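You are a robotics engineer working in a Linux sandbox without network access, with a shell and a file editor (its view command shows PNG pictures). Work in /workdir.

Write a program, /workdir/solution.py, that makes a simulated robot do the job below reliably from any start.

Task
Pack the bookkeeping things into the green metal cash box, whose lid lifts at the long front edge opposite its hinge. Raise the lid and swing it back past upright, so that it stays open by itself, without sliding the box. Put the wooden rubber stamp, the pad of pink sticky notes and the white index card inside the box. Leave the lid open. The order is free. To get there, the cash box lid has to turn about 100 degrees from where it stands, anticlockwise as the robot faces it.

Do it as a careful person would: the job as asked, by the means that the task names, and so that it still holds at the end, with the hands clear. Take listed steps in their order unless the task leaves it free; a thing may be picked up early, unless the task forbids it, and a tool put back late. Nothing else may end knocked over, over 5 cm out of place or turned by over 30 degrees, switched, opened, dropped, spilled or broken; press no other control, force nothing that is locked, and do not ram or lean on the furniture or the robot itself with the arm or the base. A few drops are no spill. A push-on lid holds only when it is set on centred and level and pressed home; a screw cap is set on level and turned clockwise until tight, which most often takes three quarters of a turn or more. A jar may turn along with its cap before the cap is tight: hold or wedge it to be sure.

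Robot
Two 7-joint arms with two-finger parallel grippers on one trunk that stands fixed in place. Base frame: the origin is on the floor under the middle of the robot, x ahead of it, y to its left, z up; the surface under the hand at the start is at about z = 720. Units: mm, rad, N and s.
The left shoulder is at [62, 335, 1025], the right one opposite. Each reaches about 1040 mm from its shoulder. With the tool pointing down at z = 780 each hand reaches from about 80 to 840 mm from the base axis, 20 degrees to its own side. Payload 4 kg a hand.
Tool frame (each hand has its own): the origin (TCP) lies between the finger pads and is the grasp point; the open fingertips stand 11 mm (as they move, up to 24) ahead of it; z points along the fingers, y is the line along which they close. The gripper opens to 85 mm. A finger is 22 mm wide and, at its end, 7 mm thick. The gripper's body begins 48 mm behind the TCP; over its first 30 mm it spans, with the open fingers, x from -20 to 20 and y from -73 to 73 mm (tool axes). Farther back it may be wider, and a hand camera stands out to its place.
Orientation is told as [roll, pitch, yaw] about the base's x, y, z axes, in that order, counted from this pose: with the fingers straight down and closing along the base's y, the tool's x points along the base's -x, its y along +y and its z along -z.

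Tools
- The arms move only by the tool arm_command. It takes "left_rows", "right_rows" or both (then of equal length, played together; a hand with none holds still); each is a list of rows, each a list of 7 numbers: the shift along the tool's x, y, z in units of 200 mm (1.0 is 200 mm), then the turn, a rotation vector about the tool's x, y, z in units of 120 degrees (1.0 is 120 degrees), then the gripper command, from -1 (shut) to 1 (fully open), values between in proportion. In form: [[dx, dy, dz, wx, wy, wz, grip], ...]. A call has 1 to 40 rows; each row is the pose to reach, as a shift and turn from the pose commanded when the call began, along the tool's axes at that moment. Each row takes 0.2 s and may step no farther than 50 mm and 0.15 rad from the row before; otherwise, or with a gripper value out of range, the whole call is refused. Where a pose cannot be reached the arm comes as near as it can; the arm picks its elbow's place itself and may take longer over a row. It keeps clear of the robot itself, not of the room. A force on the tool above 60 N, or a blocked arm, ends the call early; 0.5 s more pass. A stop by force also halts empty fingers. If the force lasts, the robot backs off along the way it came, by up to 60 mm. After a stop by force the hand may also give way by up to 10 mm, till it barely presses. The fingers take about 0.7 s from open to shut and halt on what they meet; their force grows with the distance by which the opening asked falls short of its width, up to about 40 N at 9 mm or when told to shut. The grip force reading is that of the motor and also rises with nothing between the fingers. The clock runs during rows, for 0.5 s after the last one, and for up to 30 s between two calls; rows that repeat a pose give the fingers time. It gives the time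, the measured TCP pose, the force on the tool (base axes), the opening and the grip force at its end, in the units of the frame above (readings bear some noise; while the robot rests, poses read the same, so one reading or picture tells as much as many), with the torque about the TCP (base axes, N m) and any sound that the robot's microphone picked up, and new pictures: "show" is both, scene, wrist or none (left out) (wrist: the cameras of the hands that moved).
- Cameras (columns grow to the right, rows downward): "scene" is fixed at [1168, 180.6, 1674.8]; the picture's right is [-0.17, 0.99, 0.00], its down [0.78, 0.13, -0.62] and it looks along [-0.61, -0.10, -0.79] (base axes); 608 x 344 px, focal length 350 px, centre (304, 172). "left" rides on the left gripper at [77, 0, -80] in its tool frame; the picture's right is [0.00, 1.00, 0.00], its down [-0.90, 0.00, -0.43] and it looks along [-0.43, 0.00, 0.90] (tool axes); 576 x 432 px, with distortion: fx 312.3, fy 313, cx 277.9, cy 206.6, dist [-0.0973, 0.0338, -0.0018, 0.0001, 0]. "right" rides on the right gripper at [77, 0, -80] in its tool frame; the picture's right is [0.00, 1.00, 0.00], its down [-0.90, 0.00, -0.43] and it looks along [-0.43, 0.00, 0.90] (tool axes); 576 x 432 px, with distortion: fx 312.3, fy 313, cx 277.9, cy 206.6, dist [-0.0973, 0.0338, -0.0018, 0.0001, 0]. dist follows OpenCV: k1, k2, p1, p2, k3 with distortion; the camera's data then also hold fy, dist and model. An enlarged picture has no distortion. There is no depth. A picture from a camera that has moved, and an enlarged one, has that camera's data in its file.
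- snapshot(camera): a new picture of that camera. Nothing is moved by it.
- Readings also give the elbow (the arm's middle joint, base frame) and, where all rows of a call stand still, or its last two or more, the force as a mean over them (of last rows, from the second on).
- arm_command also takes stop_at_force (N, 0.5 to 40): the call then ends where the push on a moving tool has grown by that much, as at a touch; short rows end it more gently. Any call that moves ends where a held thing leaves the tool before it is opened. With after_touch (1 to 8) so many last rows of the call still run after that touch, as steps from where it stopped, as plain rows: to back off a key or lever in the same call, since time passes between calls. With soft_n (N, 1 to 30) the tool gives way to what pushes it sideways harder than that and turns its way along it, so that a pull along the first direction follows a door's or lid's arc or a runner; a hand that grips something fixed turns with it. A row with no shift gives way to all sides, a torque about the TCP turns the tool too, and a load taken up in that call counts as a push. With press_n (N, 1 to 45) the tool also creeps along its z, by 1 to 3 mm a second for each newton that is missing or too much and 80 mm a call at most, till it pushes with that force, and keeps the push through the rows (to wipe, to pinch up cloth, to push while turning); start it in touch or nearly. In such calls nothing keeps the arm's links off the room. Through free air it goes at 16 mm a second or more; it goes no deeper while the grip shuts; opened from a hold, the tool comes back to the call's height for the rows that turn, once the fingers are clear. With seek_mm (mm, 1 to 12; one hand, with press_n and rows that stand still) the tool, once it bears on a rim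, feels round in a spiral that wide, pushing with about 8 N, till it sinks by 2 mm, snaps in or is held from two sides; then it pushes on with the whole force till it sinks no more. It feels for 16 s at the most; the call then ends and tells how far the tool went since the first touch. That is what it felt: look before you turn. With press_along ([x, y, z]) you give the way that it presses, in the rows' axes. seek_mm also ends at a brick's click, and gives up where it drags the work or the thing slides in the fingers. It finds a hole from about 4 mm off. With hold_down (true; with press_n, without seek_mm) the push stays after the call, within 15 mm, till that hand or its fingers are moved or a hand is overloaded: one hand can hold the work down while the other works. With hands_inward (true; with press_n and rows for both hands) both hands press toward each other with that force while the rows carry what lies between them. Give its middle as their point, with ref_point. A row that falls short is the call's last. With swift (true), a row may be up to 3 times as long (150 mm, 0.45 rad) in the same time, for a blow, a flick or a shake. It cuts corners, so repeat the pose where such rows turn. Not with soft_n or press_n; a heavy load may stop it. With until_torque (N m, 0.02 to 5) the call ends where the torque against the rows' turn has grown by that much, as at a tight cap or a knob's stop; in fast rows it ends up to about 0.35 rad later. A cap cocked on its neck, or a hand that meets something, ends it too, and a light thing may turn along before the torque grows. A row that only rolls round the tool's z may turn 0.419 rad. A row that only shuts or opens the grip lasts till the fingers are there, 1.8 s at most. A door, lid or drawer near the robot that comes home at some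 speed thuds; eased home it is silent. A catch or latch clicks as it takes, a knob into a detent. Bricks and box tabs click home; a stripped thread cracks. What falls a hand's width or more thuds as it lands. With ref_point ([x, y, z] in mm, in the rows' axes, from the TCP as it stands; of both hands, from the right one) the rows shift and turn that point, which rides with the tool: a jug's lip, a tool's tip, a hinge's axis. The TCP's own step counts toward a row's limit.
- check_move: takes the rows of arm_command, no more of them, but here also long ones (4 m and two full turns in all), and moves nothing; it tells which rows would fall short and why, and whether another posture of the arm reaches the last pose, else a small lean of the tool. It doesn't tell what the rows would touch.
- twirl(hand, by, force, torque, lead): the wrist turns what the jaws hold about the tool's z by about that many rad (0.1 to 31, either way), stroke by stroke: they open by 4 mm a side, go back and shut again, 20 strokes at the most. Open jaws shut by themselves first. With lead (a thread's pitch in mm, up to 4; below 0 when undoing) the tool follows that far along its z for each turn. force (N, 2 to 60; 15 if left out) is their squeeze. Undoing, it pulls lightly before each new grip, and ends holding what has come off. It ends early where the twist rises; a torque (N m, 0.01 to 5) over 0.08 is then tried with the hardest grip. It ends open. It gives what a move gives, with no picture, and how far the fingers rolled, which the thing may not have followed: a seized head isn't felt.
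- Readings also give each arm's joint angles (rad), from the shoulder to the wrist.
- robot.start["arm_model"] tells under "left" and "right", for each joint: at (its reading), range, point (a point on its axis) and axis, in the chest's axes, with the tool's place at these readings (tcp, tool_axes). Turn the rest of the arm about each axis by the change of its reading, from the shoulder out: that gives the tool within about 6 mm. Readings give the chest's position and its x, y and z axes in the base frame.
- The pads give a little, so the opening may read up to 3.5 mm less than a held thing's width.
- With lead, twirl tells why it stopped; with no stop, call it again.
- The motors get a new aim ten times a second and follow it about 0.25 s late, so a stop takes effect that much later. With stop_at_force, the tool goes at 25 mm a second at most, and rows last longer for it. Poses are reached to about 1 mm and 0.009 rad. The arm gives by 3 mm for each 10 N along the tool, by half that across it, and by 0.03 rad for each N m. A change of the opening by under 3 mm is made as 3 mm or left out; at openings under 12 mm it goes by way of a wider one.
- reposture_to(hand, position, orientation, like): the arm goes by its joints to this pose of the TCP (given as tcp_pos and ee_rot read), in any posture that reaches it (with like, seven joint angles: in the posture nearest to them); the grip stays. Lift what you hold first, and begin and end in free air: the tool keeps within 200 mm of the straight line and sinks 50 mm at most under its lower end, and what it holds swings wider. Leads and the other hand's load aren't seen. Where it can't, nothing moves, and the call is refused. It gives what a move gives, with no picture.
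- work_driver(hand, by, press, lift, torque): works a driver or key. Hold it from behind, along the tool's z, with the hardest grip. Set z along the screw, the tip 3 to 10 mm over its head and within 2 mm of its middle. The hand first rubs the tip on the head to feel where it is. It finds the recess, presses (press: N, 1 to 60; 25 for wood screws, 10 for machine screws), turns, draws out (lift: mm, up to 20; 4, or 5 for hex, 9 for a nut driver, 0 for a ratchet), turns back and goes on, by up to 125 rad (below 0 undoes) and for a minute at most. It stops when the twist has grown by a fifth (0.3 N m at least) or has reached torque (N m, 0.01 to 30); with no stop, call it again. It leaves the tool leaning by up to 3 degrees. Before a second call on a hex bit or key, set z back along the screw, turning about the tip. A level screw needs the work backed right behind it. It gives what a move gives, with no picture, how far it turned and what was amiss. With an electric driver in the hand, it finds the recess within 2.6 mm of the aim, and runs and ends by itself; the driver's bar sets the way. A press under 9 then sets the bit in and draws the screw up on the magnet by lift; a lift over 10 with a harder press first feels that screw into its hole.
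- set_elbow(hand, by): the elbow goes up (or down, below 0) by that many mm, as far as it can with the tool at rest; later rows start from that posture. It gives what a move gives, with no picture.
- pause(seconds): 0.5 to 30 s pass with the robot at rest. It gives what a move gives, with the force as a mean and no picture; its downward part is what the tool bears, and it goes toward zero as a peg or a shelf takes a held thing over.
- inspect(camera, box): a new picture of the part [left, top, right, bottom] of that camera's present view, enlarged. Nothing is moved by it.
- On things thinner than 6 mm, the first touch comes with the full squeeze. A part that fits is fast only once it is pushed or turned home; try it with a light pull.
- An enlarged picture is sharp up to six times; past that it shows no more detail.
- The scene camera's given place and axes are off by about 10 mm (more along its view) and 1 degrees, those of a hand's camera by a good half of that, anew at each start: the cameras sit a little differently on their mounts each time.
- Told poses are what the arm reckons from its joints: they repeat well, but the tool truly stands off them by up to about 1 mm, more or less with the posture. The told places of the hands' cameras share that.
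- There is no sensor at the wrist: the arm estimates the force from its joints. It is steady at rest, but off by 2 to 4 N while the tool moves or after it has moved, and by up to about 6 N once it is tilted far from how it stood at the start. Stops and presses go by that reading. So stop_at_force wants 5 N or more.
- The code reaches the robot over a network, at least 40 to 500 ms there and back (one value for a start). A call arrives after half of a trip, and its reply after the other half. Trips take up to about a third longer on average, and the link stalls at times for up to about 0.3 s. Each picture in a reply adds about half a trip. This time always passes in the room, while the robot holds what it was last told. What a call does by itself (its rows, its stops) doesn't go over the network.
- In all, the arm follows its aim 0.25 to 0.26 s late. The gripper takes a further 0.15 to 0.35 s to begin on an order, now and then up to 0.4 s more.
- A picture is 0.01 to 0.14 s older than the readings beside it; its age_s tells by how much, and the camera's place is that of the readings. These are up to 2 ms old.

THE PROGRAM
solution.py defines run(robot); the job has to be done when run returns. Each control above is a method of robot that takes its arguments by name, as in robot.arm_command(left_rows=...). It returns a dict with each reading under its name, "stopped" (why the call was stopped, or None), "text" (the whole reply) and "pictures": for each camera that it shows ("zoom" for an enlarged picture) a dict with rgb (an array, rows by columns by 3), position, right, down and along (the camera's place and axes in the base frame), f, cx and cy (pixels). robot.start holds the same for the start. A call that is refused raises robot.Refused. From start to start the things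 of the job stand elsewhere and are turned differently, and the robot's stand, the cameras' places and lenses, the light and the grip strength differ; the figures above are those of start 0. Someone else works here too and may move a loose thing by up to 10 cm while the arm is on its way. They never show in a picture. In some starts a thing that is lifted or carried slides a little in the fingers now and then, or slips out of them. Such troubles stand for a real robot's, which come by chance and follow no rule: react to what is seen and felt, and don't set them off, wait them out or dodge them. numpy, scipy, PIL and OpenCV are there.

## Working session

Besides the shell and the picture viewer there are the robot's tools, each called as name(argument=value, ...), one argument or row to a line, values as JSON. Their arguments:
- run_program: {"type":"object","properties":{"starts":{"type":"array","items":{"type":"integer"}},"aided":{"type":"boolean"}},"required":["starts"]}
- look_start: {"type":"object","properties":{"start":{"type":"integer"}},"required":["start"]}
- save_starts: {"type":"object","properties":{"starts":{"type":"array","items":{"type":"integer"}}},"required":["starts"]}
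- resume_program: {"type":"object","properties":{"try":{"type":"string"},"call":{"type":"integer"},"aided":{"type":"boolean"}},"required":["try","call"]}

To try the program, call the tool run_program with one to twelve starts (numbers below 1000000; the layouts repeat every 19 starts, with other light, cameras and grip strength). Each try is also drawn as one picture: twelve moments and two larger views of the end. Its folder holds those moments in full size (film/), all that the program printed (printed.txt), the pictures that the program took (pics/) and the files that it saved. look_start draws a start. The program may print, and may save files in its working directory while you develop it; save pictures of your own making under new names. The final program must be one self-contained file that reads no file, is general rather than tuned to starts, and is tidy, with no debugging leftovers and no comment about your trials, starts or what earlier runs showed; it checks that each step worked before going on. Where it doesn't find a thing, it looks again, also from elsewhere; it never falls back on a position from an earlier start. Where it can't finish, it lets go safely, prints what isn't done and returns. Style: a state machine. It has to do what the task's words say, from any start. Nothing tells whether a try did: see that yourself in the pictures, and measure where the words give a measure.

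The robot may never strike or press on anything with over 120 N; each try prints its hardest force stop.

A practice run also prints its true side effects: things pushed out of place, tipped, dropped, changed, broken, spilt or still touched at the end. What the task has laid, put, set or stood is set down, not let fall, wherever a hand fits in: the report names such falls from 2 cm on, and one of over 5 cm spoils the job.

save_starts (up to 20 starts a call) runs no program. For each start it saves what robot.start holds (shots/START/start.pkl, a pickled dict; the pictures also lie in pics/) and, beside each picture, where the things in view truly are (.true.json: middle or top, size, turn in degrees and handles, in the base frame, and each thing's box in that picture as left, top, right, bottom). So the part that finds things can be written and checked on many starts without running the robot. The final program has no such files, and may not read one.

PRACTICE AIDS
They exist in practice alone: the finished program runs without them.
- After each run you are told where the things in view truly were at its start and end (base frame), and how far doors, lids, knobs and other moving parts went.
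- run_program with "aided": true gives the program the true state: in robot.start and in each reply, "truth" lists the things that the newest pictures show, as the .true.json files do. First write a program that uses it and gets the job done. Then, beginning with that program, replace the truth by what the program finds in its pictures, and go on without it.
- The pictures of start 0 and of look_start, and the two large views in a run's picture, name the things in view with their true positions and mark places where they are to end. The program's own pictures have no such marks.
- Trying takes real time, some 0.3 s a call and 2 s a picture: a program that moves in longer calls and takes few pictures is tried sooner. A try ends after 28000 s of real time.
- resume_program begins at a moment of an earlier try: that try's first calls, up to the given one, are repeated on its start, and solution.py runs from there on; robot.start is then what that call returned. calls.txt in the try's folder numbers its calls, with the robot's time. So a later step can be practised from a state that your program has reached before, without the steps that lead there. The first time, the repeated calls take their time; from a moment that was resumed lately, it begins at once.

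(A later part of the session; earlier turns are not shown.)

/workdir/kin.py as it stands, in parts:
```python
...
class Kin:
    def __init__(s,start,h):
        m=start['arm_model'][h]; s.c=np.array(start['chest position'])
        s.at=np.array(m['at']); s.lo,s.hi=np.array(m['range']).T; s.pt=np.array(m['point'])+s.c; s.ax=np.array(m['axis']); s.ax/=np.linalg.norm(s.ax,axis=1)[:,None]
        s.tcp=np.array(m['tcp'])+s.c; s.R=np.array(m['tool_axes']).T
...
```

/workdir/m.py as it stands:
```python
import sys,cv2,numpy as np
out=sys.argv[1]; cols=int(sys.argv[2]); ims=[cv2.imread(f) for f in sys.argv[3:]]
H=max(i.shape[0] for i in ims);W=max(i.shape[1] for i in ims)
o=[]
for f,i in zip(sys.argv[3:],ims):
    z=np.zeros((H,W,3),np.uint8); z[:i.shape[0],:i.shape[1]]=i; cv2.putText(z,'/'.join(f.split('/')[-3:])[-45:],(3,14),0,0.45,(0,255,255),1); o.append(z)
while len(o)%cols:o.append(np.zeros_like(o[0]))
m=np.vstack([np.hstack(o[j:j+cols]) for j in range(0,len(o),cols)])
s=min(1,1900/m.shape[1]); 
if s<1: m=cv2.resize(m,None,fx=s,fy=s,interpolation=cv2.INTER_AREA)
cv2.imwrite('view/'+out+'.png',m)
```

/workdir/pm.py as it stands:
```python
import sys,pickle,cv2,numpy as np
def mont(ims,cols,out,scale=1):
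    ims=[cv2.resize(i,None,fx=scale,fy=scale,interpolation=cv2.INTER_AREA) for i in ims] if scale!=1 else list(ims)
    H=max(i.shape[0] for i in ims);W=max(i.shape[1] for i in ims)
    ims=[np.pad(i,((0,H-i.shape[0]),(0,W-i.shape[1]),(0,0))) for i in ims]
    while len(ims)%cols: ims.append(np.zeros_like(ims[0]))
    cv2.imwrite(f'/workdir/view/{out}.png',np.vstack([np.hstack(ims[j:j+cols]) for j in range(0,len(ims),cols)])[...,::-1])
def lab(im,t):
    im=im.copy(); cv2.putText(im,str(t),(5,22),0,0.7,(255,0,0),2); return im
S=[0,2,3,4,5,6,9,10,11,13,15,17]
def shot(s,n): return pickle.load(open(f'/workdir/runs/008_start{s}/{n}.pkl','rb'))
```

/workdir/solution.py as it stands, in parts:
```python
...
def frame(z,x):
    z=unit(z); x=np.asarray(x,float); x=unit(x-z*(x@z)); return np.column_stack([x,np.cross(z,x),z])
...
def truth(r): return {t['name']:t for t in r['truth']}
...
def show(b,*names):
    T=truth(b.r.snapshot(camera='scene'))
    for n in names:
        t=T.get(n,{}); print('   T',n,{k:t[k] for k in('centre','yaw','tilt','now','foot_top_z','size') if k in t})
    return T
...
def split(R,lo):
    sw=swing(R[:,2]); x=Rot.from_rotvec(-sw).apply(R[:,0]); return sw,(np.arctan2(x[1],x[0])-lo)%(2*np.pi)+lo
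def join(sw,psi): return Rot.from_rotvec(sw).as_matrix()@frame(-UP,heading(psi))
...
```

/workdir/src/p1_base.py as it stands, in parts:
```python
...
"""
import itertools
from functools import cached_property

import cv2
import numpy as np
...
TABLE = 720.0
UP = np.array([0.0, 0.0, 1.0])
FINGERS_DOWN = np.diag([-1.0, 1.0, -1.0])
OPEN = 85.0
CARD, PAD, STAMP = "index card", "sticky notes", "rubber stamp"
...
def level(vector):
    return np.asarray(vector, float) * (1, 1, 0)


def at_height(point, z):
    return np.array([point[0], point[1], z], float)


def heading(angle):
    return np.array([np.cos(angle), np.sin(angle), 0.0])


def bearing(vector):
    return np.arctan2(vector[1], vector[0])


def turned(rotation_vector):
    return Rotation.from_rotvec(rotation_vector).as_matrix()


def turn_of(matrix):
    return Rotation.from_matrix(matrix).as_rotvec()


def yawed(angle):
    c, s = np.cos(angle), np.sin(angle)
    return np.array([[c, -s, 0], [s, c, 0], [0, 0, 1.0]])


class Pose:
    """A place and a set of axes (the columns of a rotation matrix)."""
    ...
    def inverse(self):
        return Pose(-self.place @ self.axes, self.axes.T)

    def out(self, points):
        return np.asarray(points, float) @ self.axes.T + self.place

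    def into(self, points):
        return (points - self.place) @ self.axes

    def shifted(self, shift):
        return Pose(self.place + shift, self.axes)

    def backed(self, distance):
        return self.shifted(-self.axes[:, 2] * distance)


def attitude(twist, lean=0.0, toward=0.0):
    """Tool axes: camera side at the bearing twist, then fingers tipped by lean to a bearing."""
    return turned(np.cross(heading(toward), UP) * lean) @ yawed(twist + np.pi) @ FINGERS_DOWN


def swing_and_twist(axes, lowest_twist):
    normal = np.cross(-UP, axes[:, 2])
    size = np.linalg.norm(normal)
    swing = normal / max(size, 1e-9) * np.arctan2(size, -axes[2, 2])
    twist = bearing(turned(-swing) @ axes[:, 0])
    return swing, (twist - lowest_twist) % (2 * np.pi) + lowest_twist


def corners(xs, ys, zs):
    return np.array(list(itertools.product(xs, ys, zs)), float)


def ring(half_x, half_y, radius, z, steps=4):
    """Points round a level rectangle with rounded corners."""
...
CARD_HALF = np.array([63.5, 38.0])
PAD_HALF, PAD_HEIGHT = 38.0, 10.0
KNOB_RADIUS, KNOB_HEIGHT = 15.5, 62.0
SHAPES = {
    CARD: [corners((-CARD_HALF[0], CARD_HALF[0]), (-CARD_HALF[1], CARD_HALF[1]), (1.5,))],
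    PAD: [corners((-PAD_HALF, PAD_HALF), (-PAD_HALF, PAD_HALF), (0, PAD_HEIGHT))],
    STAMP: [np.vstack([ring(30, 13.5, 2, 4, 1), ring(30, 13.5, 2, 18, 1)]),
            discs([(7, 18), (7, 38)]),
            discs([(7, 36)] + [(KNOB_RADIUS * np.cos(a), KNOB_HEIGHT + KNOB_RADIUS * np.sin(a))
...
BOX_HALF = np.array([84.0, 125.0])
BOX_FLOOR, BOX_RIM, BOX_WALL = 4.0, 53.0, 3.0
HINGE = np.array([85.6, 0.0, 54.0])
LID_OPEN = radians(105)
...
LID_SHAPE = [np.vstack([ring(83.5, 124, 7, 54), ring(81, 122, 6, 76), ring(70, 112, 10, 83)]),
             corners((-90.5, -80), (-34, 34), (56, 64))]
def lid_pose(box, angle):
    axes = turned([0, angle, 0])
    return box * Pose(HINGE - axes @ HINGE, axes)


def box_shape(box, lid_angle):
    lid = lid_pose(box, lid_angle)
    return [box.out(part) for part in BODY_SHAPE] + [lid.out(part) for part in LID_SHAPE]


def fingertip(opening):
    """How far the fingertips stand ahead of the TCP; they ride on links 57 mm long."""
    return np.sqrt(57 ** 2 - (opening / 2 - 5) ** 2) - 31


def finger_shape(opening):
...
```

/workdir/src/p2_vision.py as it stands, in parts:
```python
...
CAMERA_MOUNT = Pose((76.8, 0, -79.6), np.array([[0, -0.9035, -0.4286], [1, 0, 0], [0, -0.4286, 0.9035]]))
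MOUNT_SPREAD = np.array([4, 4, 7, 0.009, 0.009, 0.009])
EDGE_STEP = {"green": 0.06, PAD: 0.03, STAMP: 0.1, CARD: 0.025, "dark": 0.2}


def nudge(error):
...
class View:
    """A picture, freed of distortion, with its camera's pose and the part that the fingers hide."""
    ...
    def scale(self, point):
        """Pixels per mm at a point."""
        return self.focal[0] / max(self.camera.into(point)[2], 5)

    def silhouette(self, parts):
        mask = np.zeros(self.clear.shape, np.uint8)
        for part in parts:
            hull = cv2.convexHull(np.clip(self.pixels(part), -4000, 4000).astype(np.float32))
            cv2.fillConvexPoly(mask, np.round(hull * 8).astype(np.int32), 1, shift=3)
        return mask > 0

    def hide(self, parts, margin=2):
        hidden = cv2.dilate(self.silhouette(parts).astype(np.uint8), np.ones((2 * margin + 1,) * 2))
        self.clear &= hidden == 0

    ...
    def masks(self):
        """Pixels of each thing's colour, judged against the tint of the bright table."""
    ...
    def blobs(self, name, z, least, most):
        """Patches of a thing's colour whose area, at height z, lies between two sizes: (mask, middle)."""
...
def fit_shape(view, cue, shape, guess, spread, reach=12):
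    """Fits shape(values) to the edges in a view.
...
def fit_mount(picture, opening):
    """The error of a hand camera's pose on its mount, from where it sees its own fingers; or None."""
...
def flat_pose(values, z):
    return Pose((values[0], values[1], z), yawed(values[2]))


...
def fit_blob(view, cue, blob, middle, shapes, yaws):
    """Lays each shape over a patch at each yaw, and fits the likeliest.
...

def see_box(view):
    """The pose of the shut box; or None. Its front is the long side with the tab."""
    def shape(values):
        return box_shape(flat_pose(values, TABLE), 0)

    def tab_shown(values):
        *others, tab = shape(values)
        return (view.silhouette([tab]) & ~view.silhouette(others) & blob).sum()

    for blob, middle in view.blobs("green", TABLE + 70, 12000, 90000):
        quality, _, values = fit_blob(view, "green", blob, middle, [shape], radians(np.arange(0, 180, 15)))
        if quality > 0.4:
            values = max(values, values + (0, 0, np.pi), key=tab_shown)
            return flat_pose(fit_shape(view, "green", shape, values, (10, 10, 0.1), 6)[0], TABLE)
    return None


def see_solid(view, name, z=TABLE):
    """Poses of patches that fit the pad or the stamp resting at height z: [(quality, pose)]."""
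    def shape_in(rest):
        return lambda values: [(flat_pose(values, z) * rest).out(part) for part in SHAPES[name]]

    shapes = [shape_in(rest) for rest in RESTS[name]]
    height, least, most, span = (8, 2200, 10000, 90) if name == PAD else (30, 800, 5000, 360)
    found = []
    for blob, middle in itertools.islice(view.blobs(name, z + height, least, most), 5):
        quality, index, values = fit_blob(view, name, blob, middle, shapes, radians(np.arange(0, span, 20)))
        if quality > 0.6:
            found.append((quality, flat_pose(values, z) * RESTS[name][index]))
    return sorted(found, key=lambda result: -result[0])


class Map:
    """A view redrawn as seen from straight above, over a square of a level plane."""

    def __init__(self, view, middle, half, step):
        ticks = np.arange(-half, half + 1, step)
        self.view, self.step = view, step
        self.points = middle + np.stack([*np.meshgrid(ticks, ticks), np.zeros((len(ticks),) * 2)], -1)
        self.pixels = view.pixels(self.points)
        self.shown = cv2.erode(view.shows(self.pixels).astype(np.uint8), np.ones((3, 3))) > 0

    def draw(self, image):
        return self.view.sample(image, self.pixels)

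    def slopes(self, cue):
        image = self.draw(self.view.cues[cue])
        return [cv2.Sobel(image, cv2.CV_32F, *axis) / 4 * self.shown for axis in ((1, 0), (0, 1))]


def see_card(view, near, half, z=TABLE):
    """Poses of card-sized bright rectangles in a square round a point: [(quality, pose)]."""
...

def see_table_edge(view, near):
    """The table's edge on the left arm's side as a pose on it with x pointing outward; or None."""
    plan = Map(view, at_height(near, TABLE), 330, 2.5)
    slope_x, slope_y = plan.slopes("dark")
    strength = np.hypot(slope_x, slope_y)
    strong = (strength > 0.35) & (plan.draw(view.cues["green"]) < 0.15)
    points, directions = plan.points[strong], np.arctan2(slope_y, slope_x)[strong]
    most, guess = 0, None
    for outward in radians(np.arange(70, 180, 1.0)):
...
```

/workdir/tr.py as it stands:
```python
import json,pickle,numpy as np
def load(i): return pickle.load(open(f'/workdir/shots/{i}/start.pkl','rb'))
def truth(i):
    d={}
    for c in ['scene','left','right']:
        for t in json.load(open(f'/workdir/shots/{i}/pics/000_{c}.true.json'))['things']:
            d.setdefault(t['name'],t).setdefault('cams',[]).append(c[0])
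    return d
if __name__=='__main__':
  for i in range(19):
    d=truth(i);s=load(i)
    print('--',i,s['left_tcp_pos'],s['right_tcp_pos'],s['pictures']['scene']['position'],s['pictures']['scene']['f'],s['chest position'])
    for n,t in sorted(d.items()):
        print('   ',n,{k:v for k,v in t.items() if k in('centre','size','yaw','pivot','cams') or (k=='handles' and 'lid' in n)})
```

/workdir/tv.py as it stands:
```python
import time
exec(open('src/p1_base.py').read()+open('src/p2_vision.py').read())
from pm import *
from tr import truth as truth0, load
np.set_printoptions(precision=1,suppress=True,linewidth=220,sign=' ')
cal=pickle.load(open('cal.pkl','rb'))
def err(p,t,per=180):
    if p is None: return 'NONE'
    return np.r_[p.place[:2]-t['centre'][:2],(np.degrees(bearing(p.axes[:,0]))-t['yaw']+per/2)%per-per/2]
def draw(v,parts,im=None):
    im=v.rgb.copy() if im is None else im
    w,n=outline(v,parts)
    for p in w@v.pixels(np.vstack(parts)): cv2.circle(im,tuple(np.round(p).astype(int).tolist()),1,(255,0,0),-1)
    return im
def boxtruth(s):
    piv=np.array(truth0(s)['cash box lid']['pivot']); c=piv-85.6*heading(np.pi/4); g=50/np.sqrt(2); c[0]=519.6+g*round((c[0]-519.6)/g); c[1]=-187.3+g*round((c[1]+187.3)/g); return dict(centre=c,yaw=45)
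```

View /workdir/view/b.png

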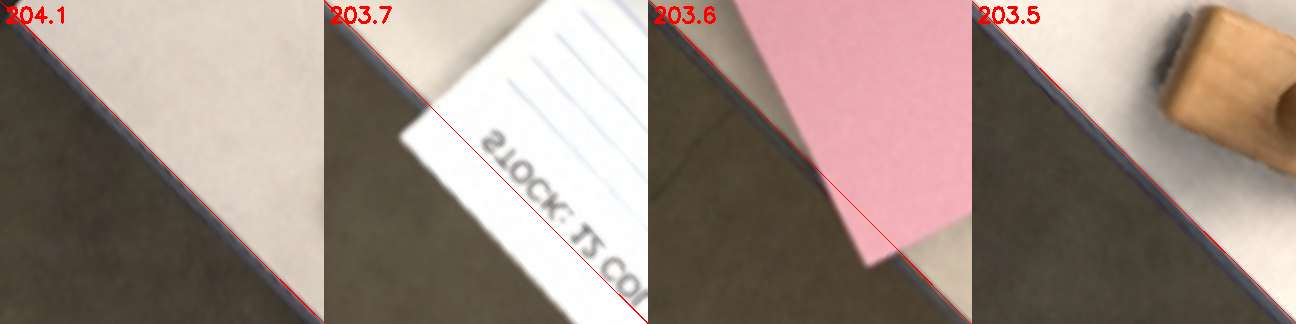

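```bash
cd /workdir && cat e4.py && python3 - <<'EOF'
from tr import *
import numpy as np
np.set_printoptions(precision=2,suppress=True,linewidth=200)
s=load(0); m=s['arm_model']['left']
for k,v in m.items(): print(k,np.array(v).tolist() if k!='x' else '')
for i in range(19): print(i,load(i)['left_joint angles'],load(i)['left_ee_rot'],load(i)['right_joint angles'])
EOF
ls runs/007_start1 runs/007_start1/film runs/005_start0/film; cat runs/007_start1/calls.txt | cut -c1-150 | head
```

```text
def cardpose(b):
    C=truth(b.r.snapshot(camera='scene'))['index card']; c=np.array(C['centre']); c[2]=721; return c,np.radians(C['yaw'])
def run(robot):
    b=Bot(robot)
    u=unit([1,1,0]); v=np.cross(u,UP)
    sg=1
    for lean,w,press,step,dist,turn,edge in [(0,40,('n',16),10,60,0,0),(0,40,('n',25),10,60,0,0),(0,40,('n',8),2,60,0,0),(0,40,('n',8),30,60,0,0),(0,40,('n',3),4,60,0,0),(0,40,('n',16),3,60,0,0),(0,40,('z',0),8,80,0,1),(0,40,('z',-.5),8,80,0,1),(0,40,('n',5),8,80,0,1),(20,40,('n',5),8,80,0,1)]:
        c,a=cardpose(b); ax=heading(a); ax*=np.sign(ax@v)
        R=leaning(np.cross(UP,ax),lean,1)
        c0=c
        if edge:
            R=leaning(v*sg,lean,-sg); c=c+v*sg*95; c[2]=720; dist+=20
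        R2=rot(UP,turn*sg)@R
        c2=c-v*dist*sg; sg=-sg
        off=lambda R:-R[:,2]*tip(w)+R[:,0]*11*np.sign(R[2,0])*(lean>0)
        b.move('left',[(b.pose('left')[0]+UP*10,None)])
        glide(b,'left',c+off(R)+UP*8,R,mm=w); b.move('left',[(None,None)]*2)
        b.move('left',[(c+off(R)-UP*6,R)],step=2,stop_at_force=6)
        p,_=b.pose('left'); dz=p[2]-(c+off(R))[2]
        if press[0]=='n': b.move('left',[(c2+off(R2)+UP*dz,R2)],step=step,turn=.06,press_n=press[1],press_along=list(R.T@-UP))
        else:
            dz-=press[1]
            b.move('left',[(c+off(R)+UP*dz,R),(None,None),(c2+off(R2)+UP*dz,R2)],step=step,turn=.06)
        F=b.last['left_contact_force']
        p,R=b.pose('left'); b.move('left',[(p+UP*12,R)],step=6)
        c3,a3=cardpose(b)
        print('RES',lean,w,press,step,edge,'dz',round(dz,1),'want',(c2-c).round(),round(np.degrees(-turn*sg)),'got',c3-c0,round(np.degrees(a3)),F,'gap',round((c3-c2)@v))
at [0.37385, 0.05306, -0.1885, 1.39993, 0.01012, 1.68948, 2.58117]
range [[-3.05433, 3.05433], [-2.19911, 2.19911], [-3.05433, 3.05433], [0.03491, 2.53073], [-3.05433, 3.05433], [-2.04204, 2.04204], [-3.05433, 3.05433]]
point [[60.0, 330.0, -128.4], [62.0, 335.0, 0.0], [74.7, 336.9, 210.1], [81.7, 327.4, 420.2], [253.5, 211.9, 445.0], [342.5, 155.8, 457.6], [342.4, 155.7, 290.1]]
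axis [[0.0, 0.0, -1.0], [0.3652, 0.9309, 0.0], [0.0494, -0.0194, 0.9986], [0.5329, 0.8461, -0.0099], [0.8408, -0.5282, 0.1185], [0.5319, 0.8468, 0.0], [0.0001, 0.0, -1.0]]
slides [False, False, False, False, False, False, False]
tcp [342.4, 155.7, 148.1]
tool_axes [[-1.0, 0.0005, -0.0001], [0.0005, 1.0, 0.0], [0.0001, 0.0, -1.0]]
0 [0.374, 0.052, -0.188, 1.4, 0.01, 1.689, 2.581] [0.0, 0.0, 0.0] [-0.73, 0.328, -1.388, 1.492, 0.323, 1.587, 2.499]
1 [0.166, 0.356, -0.515, 1.328, 0.173, 1.499, 2.475] [0.0, -0.002, 0.0] [-0.862, 0.506, -1.492, 1.412, 0.508, 1.67, 2.578]
2 [0.34, 0.604, -0.339, 0.946, 0.188, 1.62, 2.531] [0.0, 0.002, -0.002] [2.246, -0.529, 1.611, 1.504, 0.529, 1.606, 2.532]
3 [0.604, 0.148, -0.038, 1.319, 0.005, 1.672, 2.501] [-0.002, -0.001, -0.002] [-0.681, 0.546, -1.367, 1.44, 0.536, 1.578, 2.494]
4 [-0.126, 0.166, -0.555, 1.419, 0.087, 1.581, 2.721] [0.0, 0.0, 0.0] [0.005, 0.295, -0.627, 1.293, 0.171, 1.606, 2.538]
5 [0.089, 0.195, -0.349, 1.525, 0.066, 1.433, 2.702] [0.0, 0.0, 0.0] [2.272, -0.436, 1.442, 1.47, 0.438, 1.714, 2.365]
6 [0.485, 0.202, -0.244, 1.262, 0.049, 1.686, 2.421] [0.002, 0.0, 0.0] [-0.77, 0.59, -1.538, 1.403, 0.595, 1.689, 2.461]
7 [0.384, 0.094, -0.227, 1.4, 0.021, 1.649, 2.534] [0.0, 0.0, -0.002] [-0.426, 0.127, -0.792, 1.457, 0.087, 1.593, 2.782]
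8 [0.065, 0.314, -0.593, 1.251, 0.176, 1.627, 2.52] [0.0, -0.002, -0.003] [0.604, 0.133, -0.016, 1.292, 0.002, 1.719, 2.522]
9 [0.168, 0.337, -0.492, 1.299, 0.157, 1.543, 2.501] [0.0, 0.0, 0.0] [2.255, -0.565, 1.265, 1.522, 0.55, 1.773, 2.22]
10 [-0.454, 0.412, -1.274, 1.403, 0.393, 1.606, 2.361] [-0.001, 0.0, 0.0] [-0.625, 0.393, -1.407, 1.426, 0.387, 1.644, 2.4]
11 [0.363, 0.382, -0.316, 1.204, 0.117, 1.569, 2.484] [-0.002, -0.001, 0.0] [2.283, -0.412, 1.454, 1.391, 0.419, 1.78, 2.396]
12 [0.372, 0.407, -0.328, 1.253, 0.127, 1.503, 2.459] [0.0, 0.0, 0.0] [2.107, -0.52, 1.223, 1.567, 0.496, 1.744, 2.3]
13 [0.03, 0.218, -0.469, 1.363, 0.098, 1.583, 2.653] [0.0, 0.0, 0.0] [-0.318, 0.202, -0.813, 1.395, 0.147, 1.607, 2.66]
14 [0.55, 0.175, -0.133, 1.346, 0.023, 1.625, 2.463] [0.0, 0.002, 0.0] [-0.284, 0.169, -0.723, 1.45, 0.112, 1.562, 2.709]
15 [-0.15, 0.269, -0.735, 1.433, 0.18, 1.508, 2.566] [0.0, -0.002, -0.002] [-0.504, 0.513, -1.168, 1.382, 0.469, 1.545, 2.517]
16 [0.11, 0.321, -0.522, 1.377, 0.157, 1.487, 2.52] [0.0, 0.0, -0.002] [-1.045, 0.401, -1.745, 1.536, 0.396, 1.67, 2.471]
17 [0.515, 0.145, -0.141, 1.395, 0.021, 1.602, 2.491] [0.0, 0.0, -0.005] [-0.251, 0.204, -0.73, 1.525, 0.136, 1.463, 2.66]
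18 [0.026, 0.278, -0.548, 1.435, 0.143, 1.47, 2.571] [0.0, 0.0, 0.0] [2.176, -0.55, 1.213, 1.517, 0.529, 1.803, 2.253]
runs/005_start0/film:
00_0s.png
01_5s.png
02_13s.png
03_19s.png
04_19s.png
05_20s.png
06_25s.png
07_29s.png
08_33s.png
09_40s.png
10_40s.png
11_40s.png

runs/007_start1:
calls.txt
film
film.png
pics
printed.txt
solution.py

runs/007_start1/film:
00_0s.png
01_13s.png
02_24s.png
03_37s.png
04_45s.png
05_59s.png
06_66s.png
07_79s.png
08_88s.png
09_102s.png
10_114s.png
11_126s.png
1 0.3 s snapshot
2 1.5 s arm_command
3 4.9 s arm_command
4 6.9 s arm_command
5 9.2 s arm_command
6 11.4 s arm_command
7 12.6 s arm_command
8 12.9 s snapshot
9 13.5 s snapshot
10 14.7 s arm_command
```

```bash
cd /workdir && cat > t7.py <<'EOF'
exec(open('tv.py').read())
for s in range(19):
    st=load(s); T=truth0(s); out=[]
    for c in('scene','right','left'):
        v=View(st['pictures'][c],opening=None if c=='scene' else 85.3)
        out+=[c[0],err(see_box(v),boxtruth(s),360)]
    v=View(st['pictures']['scene']); t=time.time()
    for name,key,per in((STAMP,'rubber stamp',180),(PAD,'sticky notes',90),(CARD,'index card',180)):
        f=see_card(v,np.array([680,150,720.]),330) if name==CARD else see_solid(v,name)
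        out+=['|',len(f),round(f[0][0],2) if f else 0,err(f[0][1] if f else None,T[key],per) if key in T else 'notruth', 's' in T.get(key,{}).get('cams',[])]
    E=see_table_edge(v,np.array([600,100,720.]))
    print(s,*out,None if E is None else np.array([np.degrees(bearing(E.axes[:,0])),(E.place[0]-E.place[1])/2**.5]),round(time.time()-t,1))
EOF
python3 t7.py | sed 's/  */ /g'
```

```text
0 s [ 4.7 -8.2 -0.2] r [ 4.5 -2.9 -0.5] l [-7.2 9.3 -0.6] | 1 0.87 [ 5.7 -3.5 5.7] True | 1 0.9 [ 4.4 -5.9 0.7] True | 1 1.0 [ 3.1 -3.6 0.2] True [ 135.1 210.8] 1.8
1 s [-12.6 -8.3 -0. ] r [-1.2 0.8 0.5] l [-5.5 -7.7 -0.2] | 1 0.95 [-9.5 1.4 0.1] True | 1 0.88 [-18.3 7.6 -2.6] True | 1 1.0 [-10.5 5.8 0.5] True [ 134.9 185.2] 3.0
2 s [-51.5 0.5 1.1] r [ 8.1 -6.9 -0.2] l [ 5.1 -13. -0. ] | 1 0.9 [-48.3 7.6 3.9] True | 1 0.88 [-54.1 17.3 1.9] True | 1 0.94 [-47.7 20.4 1.2] True [ 135. 199.9] 1.8
3 s [-2.7 5.9 -0.2] r [-9.3 1.7 0.2] l [ 7.1 1.9 -0.1] | 1 0.67 [ 8.1 -12.2 -38. ] True | 1 0.94 [-2.6 3.2 -1.1] True | 1 1.0 [-3.5 3.6 0.6] True [ 135.2 199.5] 1.7
4 s [-1.1 -0.2 0.1] r [ 2. -12.7 -0.6] l [-1.7 -5.4 0.3] | 1 0.84 [ 5.5 6.9 0.3] True | 1 0.88 [ 1.4 7. -0.8] True | 1 1.0 [ 7.1 7.8 -1.3] True [ 134.6 197.2] 0.7
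5 s [ -4.4 -10.6 -0.2] r [ 3.9 11.3 -0.7] l [ -2.9 -13.1 0. ] | 1 0.91 [ 0.4 -8.6 -0.5] True | 1 0.95 [-1. -8.3 0.5] True | 1 1.0 [ -0.4 -10.9 -0.5] True [ 134.6 209.5] 1.7
6 s [ -7.7 -17.4 0.7] r [ 3. -9.9 -0.2] l [ 7.1 6. 0.6] | 1 0.8 [-2.9 -6.3 12.6] True | 1 0.93 [-5.7 -4.1 -0.5] True | 1 0.91 [-4.2 -2.9 -0.2] True [ 135.1 250.9] 0.7
7 s [ -5.2 -13.8 0.7] r [ 12. 3.6 0.5] l [ 1. 12.9 2.4] | 1 0.72 [-1. -2.5 0.9] True | 1 0.91 [-7.7 -4. 0.8] True | 1 0.93 [-5.4 1.7 2. ] True [ 135.4 199. ] 2.1
8 s [ 0.8 5.6 -179.6] r [-6.3 -7.3 -0.4] l [ -7.1 1.5 179.6] | 1 0.85 [ 6.1 15.4 1.4] True | 1 0.91 [ 4. 18.2 -1.2] True | 1 1.0 [ 7.1 24.5 0.3] True [ 135.8 194.1] 2.2
9 s [-2.4 -6.1 -0.8] r [-5.8 3.2 0.8] l [ 2.4 4.5 -0.1] | 2 0.85 [ 2.4 -5.5 -0.7] True | 1 0.94 [ 3.3 -4. 0.1] True | 2 1.0 [ 2.6 -11. -0.8] True [ 134.5 213. ] 2.6
10 s [ 10.3 -40.3 -0.3] r [ 7.1 4.3 0.6] l [ -0.6 -3.1 -179.8] | 1 0.82 [ 13.8 -24.6 -11.8] True | 1 0.92 [ 15.3 -17.5 0.4] True | 1 0.92 [14.4 -7.7 1.7] True [ 135.7 219.3] 1.8
11 s [ 7.7 4.1 0.9] r [ 4.5 2. -0.1] l [ -5.3 -10.1 179.7] | 1 0.8 [ 8. 3.7 -1.2] True | 1 0.97 [ 6.9 2.4 0.9] True | 1 1.0 [ 2.1 5.9 0.4] True [ 136. 203.2] 3.0
12 s [-22.2 -22.6 -0.6] r [-5.7 -3.2 0.2] l [-12.8 -20.3 179.6] | 1 0.9 [-12.3 -14.5 -3.5] True | 1 0.91 [-18. -13.2 0.6] True | 1 1.0 [ -5.8 -14. -0.9] True [ 133.5 201.9] 2.9
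13 s [ -7.1 2.4 179.7] r [-1.7 6.9 0.4] l [ 2.4 3.3 -0.9] | 1 0.85 [ 3.9 10.9 -1.3] True | 1 0.95 [ 0.9 11. -1.6] True | 2 1.0 [ 8.3 15.9 -0.8] True [ 134.2 194.2] 2.1
14 s [ -46.2 15. -178.9] r [-5.3 -1. -0. ] l [-0.3 -2.5 1.2] | 1 0.84 [-43.2 24.9 4.3] True | 1 0.94 [-41.9 21.9 -0. ] True | 1 0.94 [-40.8 27.3 -1.8] True [ 134.3 151.5] 2.4
15 s [ 2.3 9.8 0. ] r [ 0. -2.1 0.3] l [ 7.5 4.9 -0.2] | 1 0.88 [ 5. 11.3 -1.3] True | 1 0.92 [ 1.4 11.5 0.9] True | 2 0.97 [ 2.5 11.6 -0.1] True [ 135.3 195.9] 2.5
16 s [-23.4 -24. 0.7] r [ 3.7 -3.3 0.4] l [-1.4 -2.8 -0.4] | 1 0.89 [-21.1 -17.8 6.1] True | 1 0.92 [-19.6 -14.6 1.8] True | 1 1.0 [-16.8 -10.3 -0.3] True [ 135.1 196.7] 0.8
17 s [ -8.4 -19.5 0.8] r [-1.1 -1.2 0.2] l [ 5.7 -3.4 0.2] | 1 0.78 [ -9.1 -19.1 -0.3] True | 1 0.95 [ -9.8 -20.4 2. ] True | 1 1.0 [-11.5 -18. 0.8] True [ 135.4 261.2] 1.7
18 s [-30.6 -15.6 0.4] r [-6.8 2.3 -0.8] l [ 8.2 -3.6 -179.7] | 1 0.91 [-21.9 -8.5 -1.1] True | 1 0.91 [-30.1 -7.8 -1.5] True | 1 1.0 [-15. -5.6 -0.8] True [ 133.7 188.6] 2.4
```

```bash
cd /workdir && python3 m.py a 4 $(for i in 1 2 3 4 5 6 7 8 11 12 14 16; do echo shots/$i/pics/000_scene.png; done)
```

```text
(no output)
```

View /workdir/view/a.png

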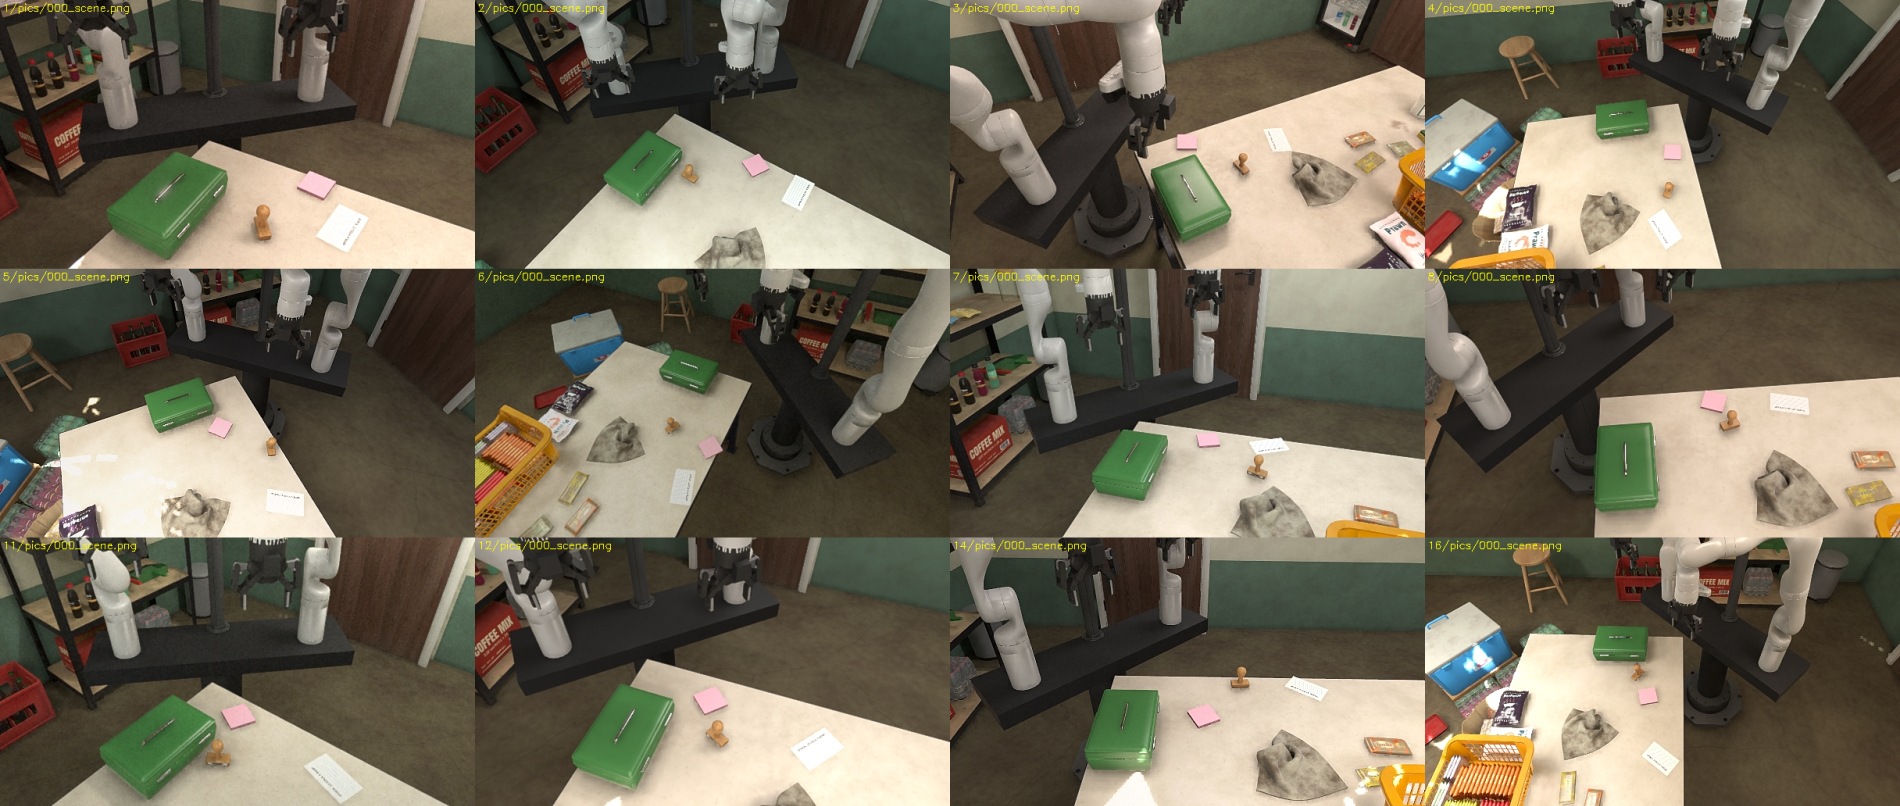

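```bash
cd /workdir && ls runs/005_start0/pics runs/004_start0/pics | head -40; python3 m.py a 2 runs/005_start0/film/07_29s.png runs/005_start0/film/11_40s.png
```

```text
runs/004_start0/pics:
000_left.json
000_left.png
000_right.json
000_right.png
000_scene.json
000_scene.png
005_scene.json
005_scene.png
007_scene.json
007_scene.png
011_scene.json
011_scene.png
013_left.json
013_left.png
016_left.json
016_left.png
020_scene.json
020_scene.png
022_scene.json
022_scene.png
025_left.json
025_left.png
026_scene.json
026_scene.png

runs/005_start0/pics:
013_scene.json
013_scene.png
014_scene.json
014_scene.png
017_left.json
017_left.png
019_left.json
019_left.png
021_scene.json
021_scene.png
023_scene.json
023_scene.png
027_left.json
```

View /workdir/view/a.png

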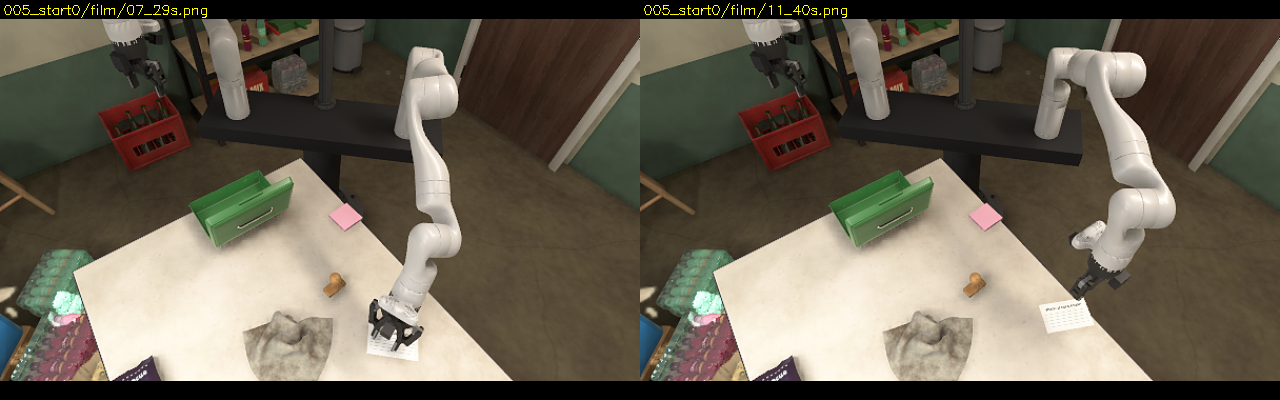

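```bash
cd /workdir && python3 - <<'EOF'
s=open('src/p2_vision.py').read()
a=s.index('def see_box'); b=s.index('def see_solid')
s=s[:a]+'''def track_box(view, box, lid_angle):
    """Fits a box that is about where it was: (quality, pose, lid angle)."""
    values, support, visible = fit_shape(view, "green", lambda v: box_shape(flat_pose(v, TABLE), v[3]),
                                         (*box.place[:2], yaw_of(box), lid_angle),
                                         (10, 10, 0.1, 0.2 if lid_angle else 1e-4))
    return min(support, visible + 0.4), flat_pose(values, TABLE), values[3]


def see_box(view):
    """The box's pose and its lid's angle; or None. Its front has the tab, or else faces the robot."""
    def shape_with(lid_angle):
        return lambda values: box_shape(flat_pose(values, TABLE), lid_angle)

    def sign_of_front(values):
        *others, tab = shapes[0](values)
        shown = (view.silhouette([tab]) & ~view.silhouette(others) & blob).sum()
        return shown / view.scale(middle) ** 2 + 150 * np.cos(values[2])

    lid_angles = (0.0, LID_OPEN)
    shapes = [shape_with(angle) for angle in lid_angles]
    for blob, middle in view.blobs("green", TABLE + 70, 12000, 150000):
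        quality, index, values = fit_blob(view, "green", blob, middle, shapes, radians(np.arange(0, 360, 15)))
        if quality > 0.4:
            if index == 0:
                values = max(values, values + (0, 0, np.pi), key=sign_of_front)
            return track_box(view, flat_pose(values, TABLE), lid_angles[index])[1:]
    return None


'''+s[b:]
a=s.index('def see_table_edge')
s=s[:a]+'''def see_thing(view, name, near, half):
    """Where a thing may be within about half of a point, the likeliest first."""
    found = see_card(view, near, half) if name == CARD else see_solid(view, name)
    doubt = [np.linalg.norm(level(pose.place - near)) / half / 5 - quality for quality, pose in found]
    return [found[k][1] for k in np.argsort(doubt)]


def see_colour_in_box(view, name, box):
    """A rough pose for a thing that leans or is partly covered, if its colour shows within the rim."""
    within = view.silhouette([box.out(ring(*BOX_HALF - 3, 8, BOX_RIM))])
    for blob, middle in view.blobs(name, TABLE + 15, *LEAST_AND_MOST_AREA[name]):
        if (blob & within).sum() > 0.97 * blob.sum():
            return Pose(at_height(middle, TABLE), box.axes)
    return None


def is_bare(view, spot, half):
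    """Whether a square of the view shows nothing but table."""
    plan = Map(view, at_height(spot, TABLE), half, 3)
    plain = plan.shown & (plan.draw(view.masks[CARD]) > 0.5) & (np.hypot(*plan.slopes(CARD)) < 0.15)
    return plain.mean() > 0.99


'''+s[a:]
s=s.replace('''    height, least, most, span = (8, 2200, 10000, 90) if name == PAD else (30, 800, 5000, 360)
    found = []
    for blob, middle in itertools.islice(view.blobs(name, z + height, least, most), 5):''','''    height, span = (8, 90) if name == PAD else (30, 360)
    found = []
    for blob, middle in itertools.islice(view.blobs(name, z + height, *LEAST_AND_MOST_AREA[name]), 5):''')
s=s.replace('''"dark": 0.2}
''','''"dark": 0.2}
LEAST_AND_MOST_AREA = {PAD: (2200, 10000), STAMP: (800, 5000), CARD: (3500, 14000)}
''')
s=s.replace('''    def __init__(self, view, middle, half, step):
        ticks = np.arange(-half, half + 1, step)
        self.view, self.step = view, step
''','''    def __init__(self, view, middle, half, step):
        ticks = np.arange(-half, half + 1, step)
        self.view = view
''')
s=s.replace('''def see_thing(''','''def track_held_card(view, card):
    """The pose of a card that may have slid or turned in its own plane; or None."""
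    def shape(values):
        return [(card * flat_pose(values, 0)).out(SHAPES[CARD][0])]

    values, support, visible = fit_shape(view, CARD, shape, (0, 0, 0), (15, 15, 0.3), 20)
    return card * flat_pose(values, 0) if min(support, visible) > 0.6 else None


def see_thing(''')
open('src/p2_vision.py','w').write(s)
s=open('src/p1_base.py').read()
s=s.replace('''def turned(''','''def yaw_of(pose):
    return bearing(pose.axes[:, 0])


def wrapped(angle, period=2 * np.pi):
    return (angle + period / 2) % period - period / 2


def turned(''')
s=s.replace('''import itertools
from functools''','''import itertools
from collections import Counter
from dataclasses import dataclass, field, replace
from functools''')
open('src/p1_base.py','w').write(s)
EOF
cat > src/p3_arm.py <<'EOF'
# ---------------------------------------------------------------- moving

WRIST_BACK, WRIST_REACH = 310.0, (270.0, 720.0)
LOWEST_TWIST = {"left": radians(-250), "right": radians(-110)}
TOUCH_FORCE = 7


class Trouble(Exception):
    """A step did not go as planned."""


class Arm:
    """One arm with its gripper and its camera."""

    def __init__(self, robot, side):
        self.robot, self.side, self.reading = robot, side, robot.start
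        self.shoulder = np.add(robot.start["chest position"], robot.start["arm_model"][side]["point"][1])
        self.upright_posture = self.read("joint angles")
        self.asked_opening = OPEN
        self.mount_error = None

    def read(self, name):
        return self.reading[f"{self.side}_{name}"]

    @property
    def pose(self):
        return Pose(self.read("tcp_pos"), Rotation.from_euler("xyz", self.read("ee_rot")).as_matrix() @ FINGERS_DOWN)

    def spare_reach(self, pose):
        distance = np.linalg.norm(pose.backed(WRIST_BACK).place - self.shoulder)
        return min(distance - WRIST_REACH[0], WRIST_REACH[1] - distance)

    def twist(self, pose):
        return swing_and_twist(pose.axes, LOWEST_TWIST[self.side])[1]

    def blend(self, start, goal, share):
        """A pose between two others, with the wrist turned the way round that it can go."""
        swings, twists = zip(*(swing_and_twist(pose.axes, LOWEST_TWIST[self.side]) for pose in (start, goal)))
        place, swing, twist = (a + (b - a) * share for a, b in ((start.place, goal.place), swings, twists))
        return Pose(place, turned(swing) @ attitude(twist))

    def line(self, start, goal, step=40.0):
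        turn = sum(np.linalg.norm(turn_of(self.blend(start, goal, share).axes.T
                                          @ self.blend(start, goal, share + 0.25).axes))
                   for share in np.arange(0, 1, 0.25))
        count = int(max(np.linalg.norm(goal.place - start.place) / step, turn / 0.12)) + 1
        return [self.blend(start, goal, k / count) for k in range(1, count + 1)]

    def play(self, poses, openings=None, **options):
        """Runs through poses, a row each. Gives the reason if the arm stopped on the way."""
        waiting = list(zip(poses, itertools.repeat(self.asked_opening) if openings is None else openings))
        while waiting:
            rows, to_tool = [], self.pose.inverse()
            for pose, opening in waiting[:40]:
                move = to_tool * pose
                turn = turn_of(move.axes)
                if rows and np.linalg.norm(turn) > 2.6:
                    break
                rows.append(np.r_[move.place / 200, turn / radians(120), 2 * opening / OPEN - 1].tolist())
                self.asked_opening = opening
            self.reading = self.robot.arm_command(**{f"{self.side}_rows": rows}, **options)
            if self.reading["stopped"]:
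                return self.reading["stopped"]
            waiting = waiting[len(rows):]
        return None

    def miss(self, goal):
        move = self.pose.inverse() * goal
        return max(np.linalg.norm(move.place), 150 * np.linalg.norm(turn_of(move.axes)))

    def follow(self, poses, openings=None):
        """Moves through free air and makes sure of arriving."""
        stopped = self.play(poses, openings)
        if not stopped and 1.5 < self.miss(poses[-1]) < 25:
            stopped = self.play(self.line(self.pose, poses[-1]))
        if stopped:
            raise Trouble(f"the {self.side} arm stopped: {stopped}")
        if self.miss(poses[-1]) > 5:
            raise Trouble(f"the {self.side} arm fell short")

    def go(self, goal, step=40.0):
        self.follow(self.line(self.pose, goal, step))

    def feel(self, goal, step=4.0):
        """Creeps toward a pose. Tells whether something stopped the hand."""
        return bool(self.play(self.line(self.pose, goal, step), stop_at_force=TOUCH_FORCE))

    def open_to(self, opening):
        self.play([self.pose] * 3, [opening] * 3)

    def reposture(self, goal, posture):
        orientation = Rotation.from_matrix(goal.axes @ FINGERS_DOWN).as_euler("xyz")
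        self.reading = self.robot.reposture_to(hand=self.side, position=goal.place.tolist(),
                                               orientation=orientation.tolist(), like=list(posture))

    def look(self):
        """A view from the hand. Until it has worked, the camera is first trued up on the open fingers."""
        picture = self.robot.snapshot(camera=self.side)["pictures"][self.side]
        opening = self.read("opening")
        if self.mount_error is None and opening > OPEN - 1:
            self.mount_error = fit_mount(picture, opening)
        return View(picture, np.zeros(6) if self.mount_error is None else self.mount_error, opening)


# ---------------------------------------------------------------- keeping clear

WALL_BLOCKS = [corners((side * 76, side * 84), (-125, 125), (0, BOX_RIM)) for side in (-1, 1)] \
    + [corners((-84, 84), (side * 117, side * 125), (0, BOX_RIM)) for side in (-1, 1)]
LID_BLOCKS = [corners((-91, 84), (-125, 125), (54, 83)), corners((-6, 6), (-52, 52), (83, 100))]
LID_STAYS = radians(92)


def hand_balls(opening):
    """The hand and its wrist as balls in the tool frame: rows of x, y, z and radius."""
    tip, half = fingertip(opening), opening / 2
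    finger = [(x, half + 3.5, tip - back, 4) for x in (-7, 0, 7) for back in (4, 12)] \
        + [(x, half + 7, tip - back, 7) for x in (-5, 5) for back in (21, 32)] \
        + [(0, half + 16, tip - 52, 17), (0, half / 2 + 35, tip - 72, 19), (0, 54, -88, 20)]
    body = [(0, 0, -90, 40), (82, 0, -90, 33), (55, 25, -190, 28), (55, -25, -190, 28)] \
        + [(0, 0, z, 47) for z in range(-130, -320, -45)]
    return np.vstack([finger, np.multiply(finger, (1, -1, 1, 1)), body])


def thing_balls(name, pose):
    """Points all over a thing at a pose, as balls without a size."""
    points = np.vstack([corners(*(np.linspace(low, high, 2 + int((high - low) / 12))
                                  for low, high in zip(part.min(0), part.max(0)))) for part in SHAPES[name]])
    return np.c_[pose.out(points), np.zeros(len(points))]


def middle_of(name, pose):
    points = np.vstack(SHAPES[name])
    return pose.out((points.min(0) + points.max(0)) / 2)


@dataclass
class Scene:
    """What has been seen of the box, the table's edge and the things."""
    box: Pose = None
    lid_angle: float = 0.0
    edge: Pose = None
    things: dict = field(default_factory=dict)

    def without(self, name):
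        return replace(self, things={other: pose for other, pose in self.things.items() if other != name})

    def holds(self, name):
        """Whether a thing was last seen in the box."""
        if name not in self.things or self.lid_angle < LID_STAYS:
            return False
        return bool((np.abs(self.box.into(middle_of(name, self.things[name]))[:2]) < BOX_HALF - 12).all())

    def room(self, balls, poses=(Pose((0, 0, 0), np.eye(3)),)):
        """The least gap between balls, carried through poses, and whatever stands on the table."""
        blocks = [(pose, part) for name, pose in self.things.items() if name != CARD for part in SHAPES[name]]
        if self.box is not None:
            blocks += [(self.box, part) for part in WALL_BLOCKS]
            blocks += [(lid_pose(self.box, self.lid_angle), part) for part in LID_BLOCKS]
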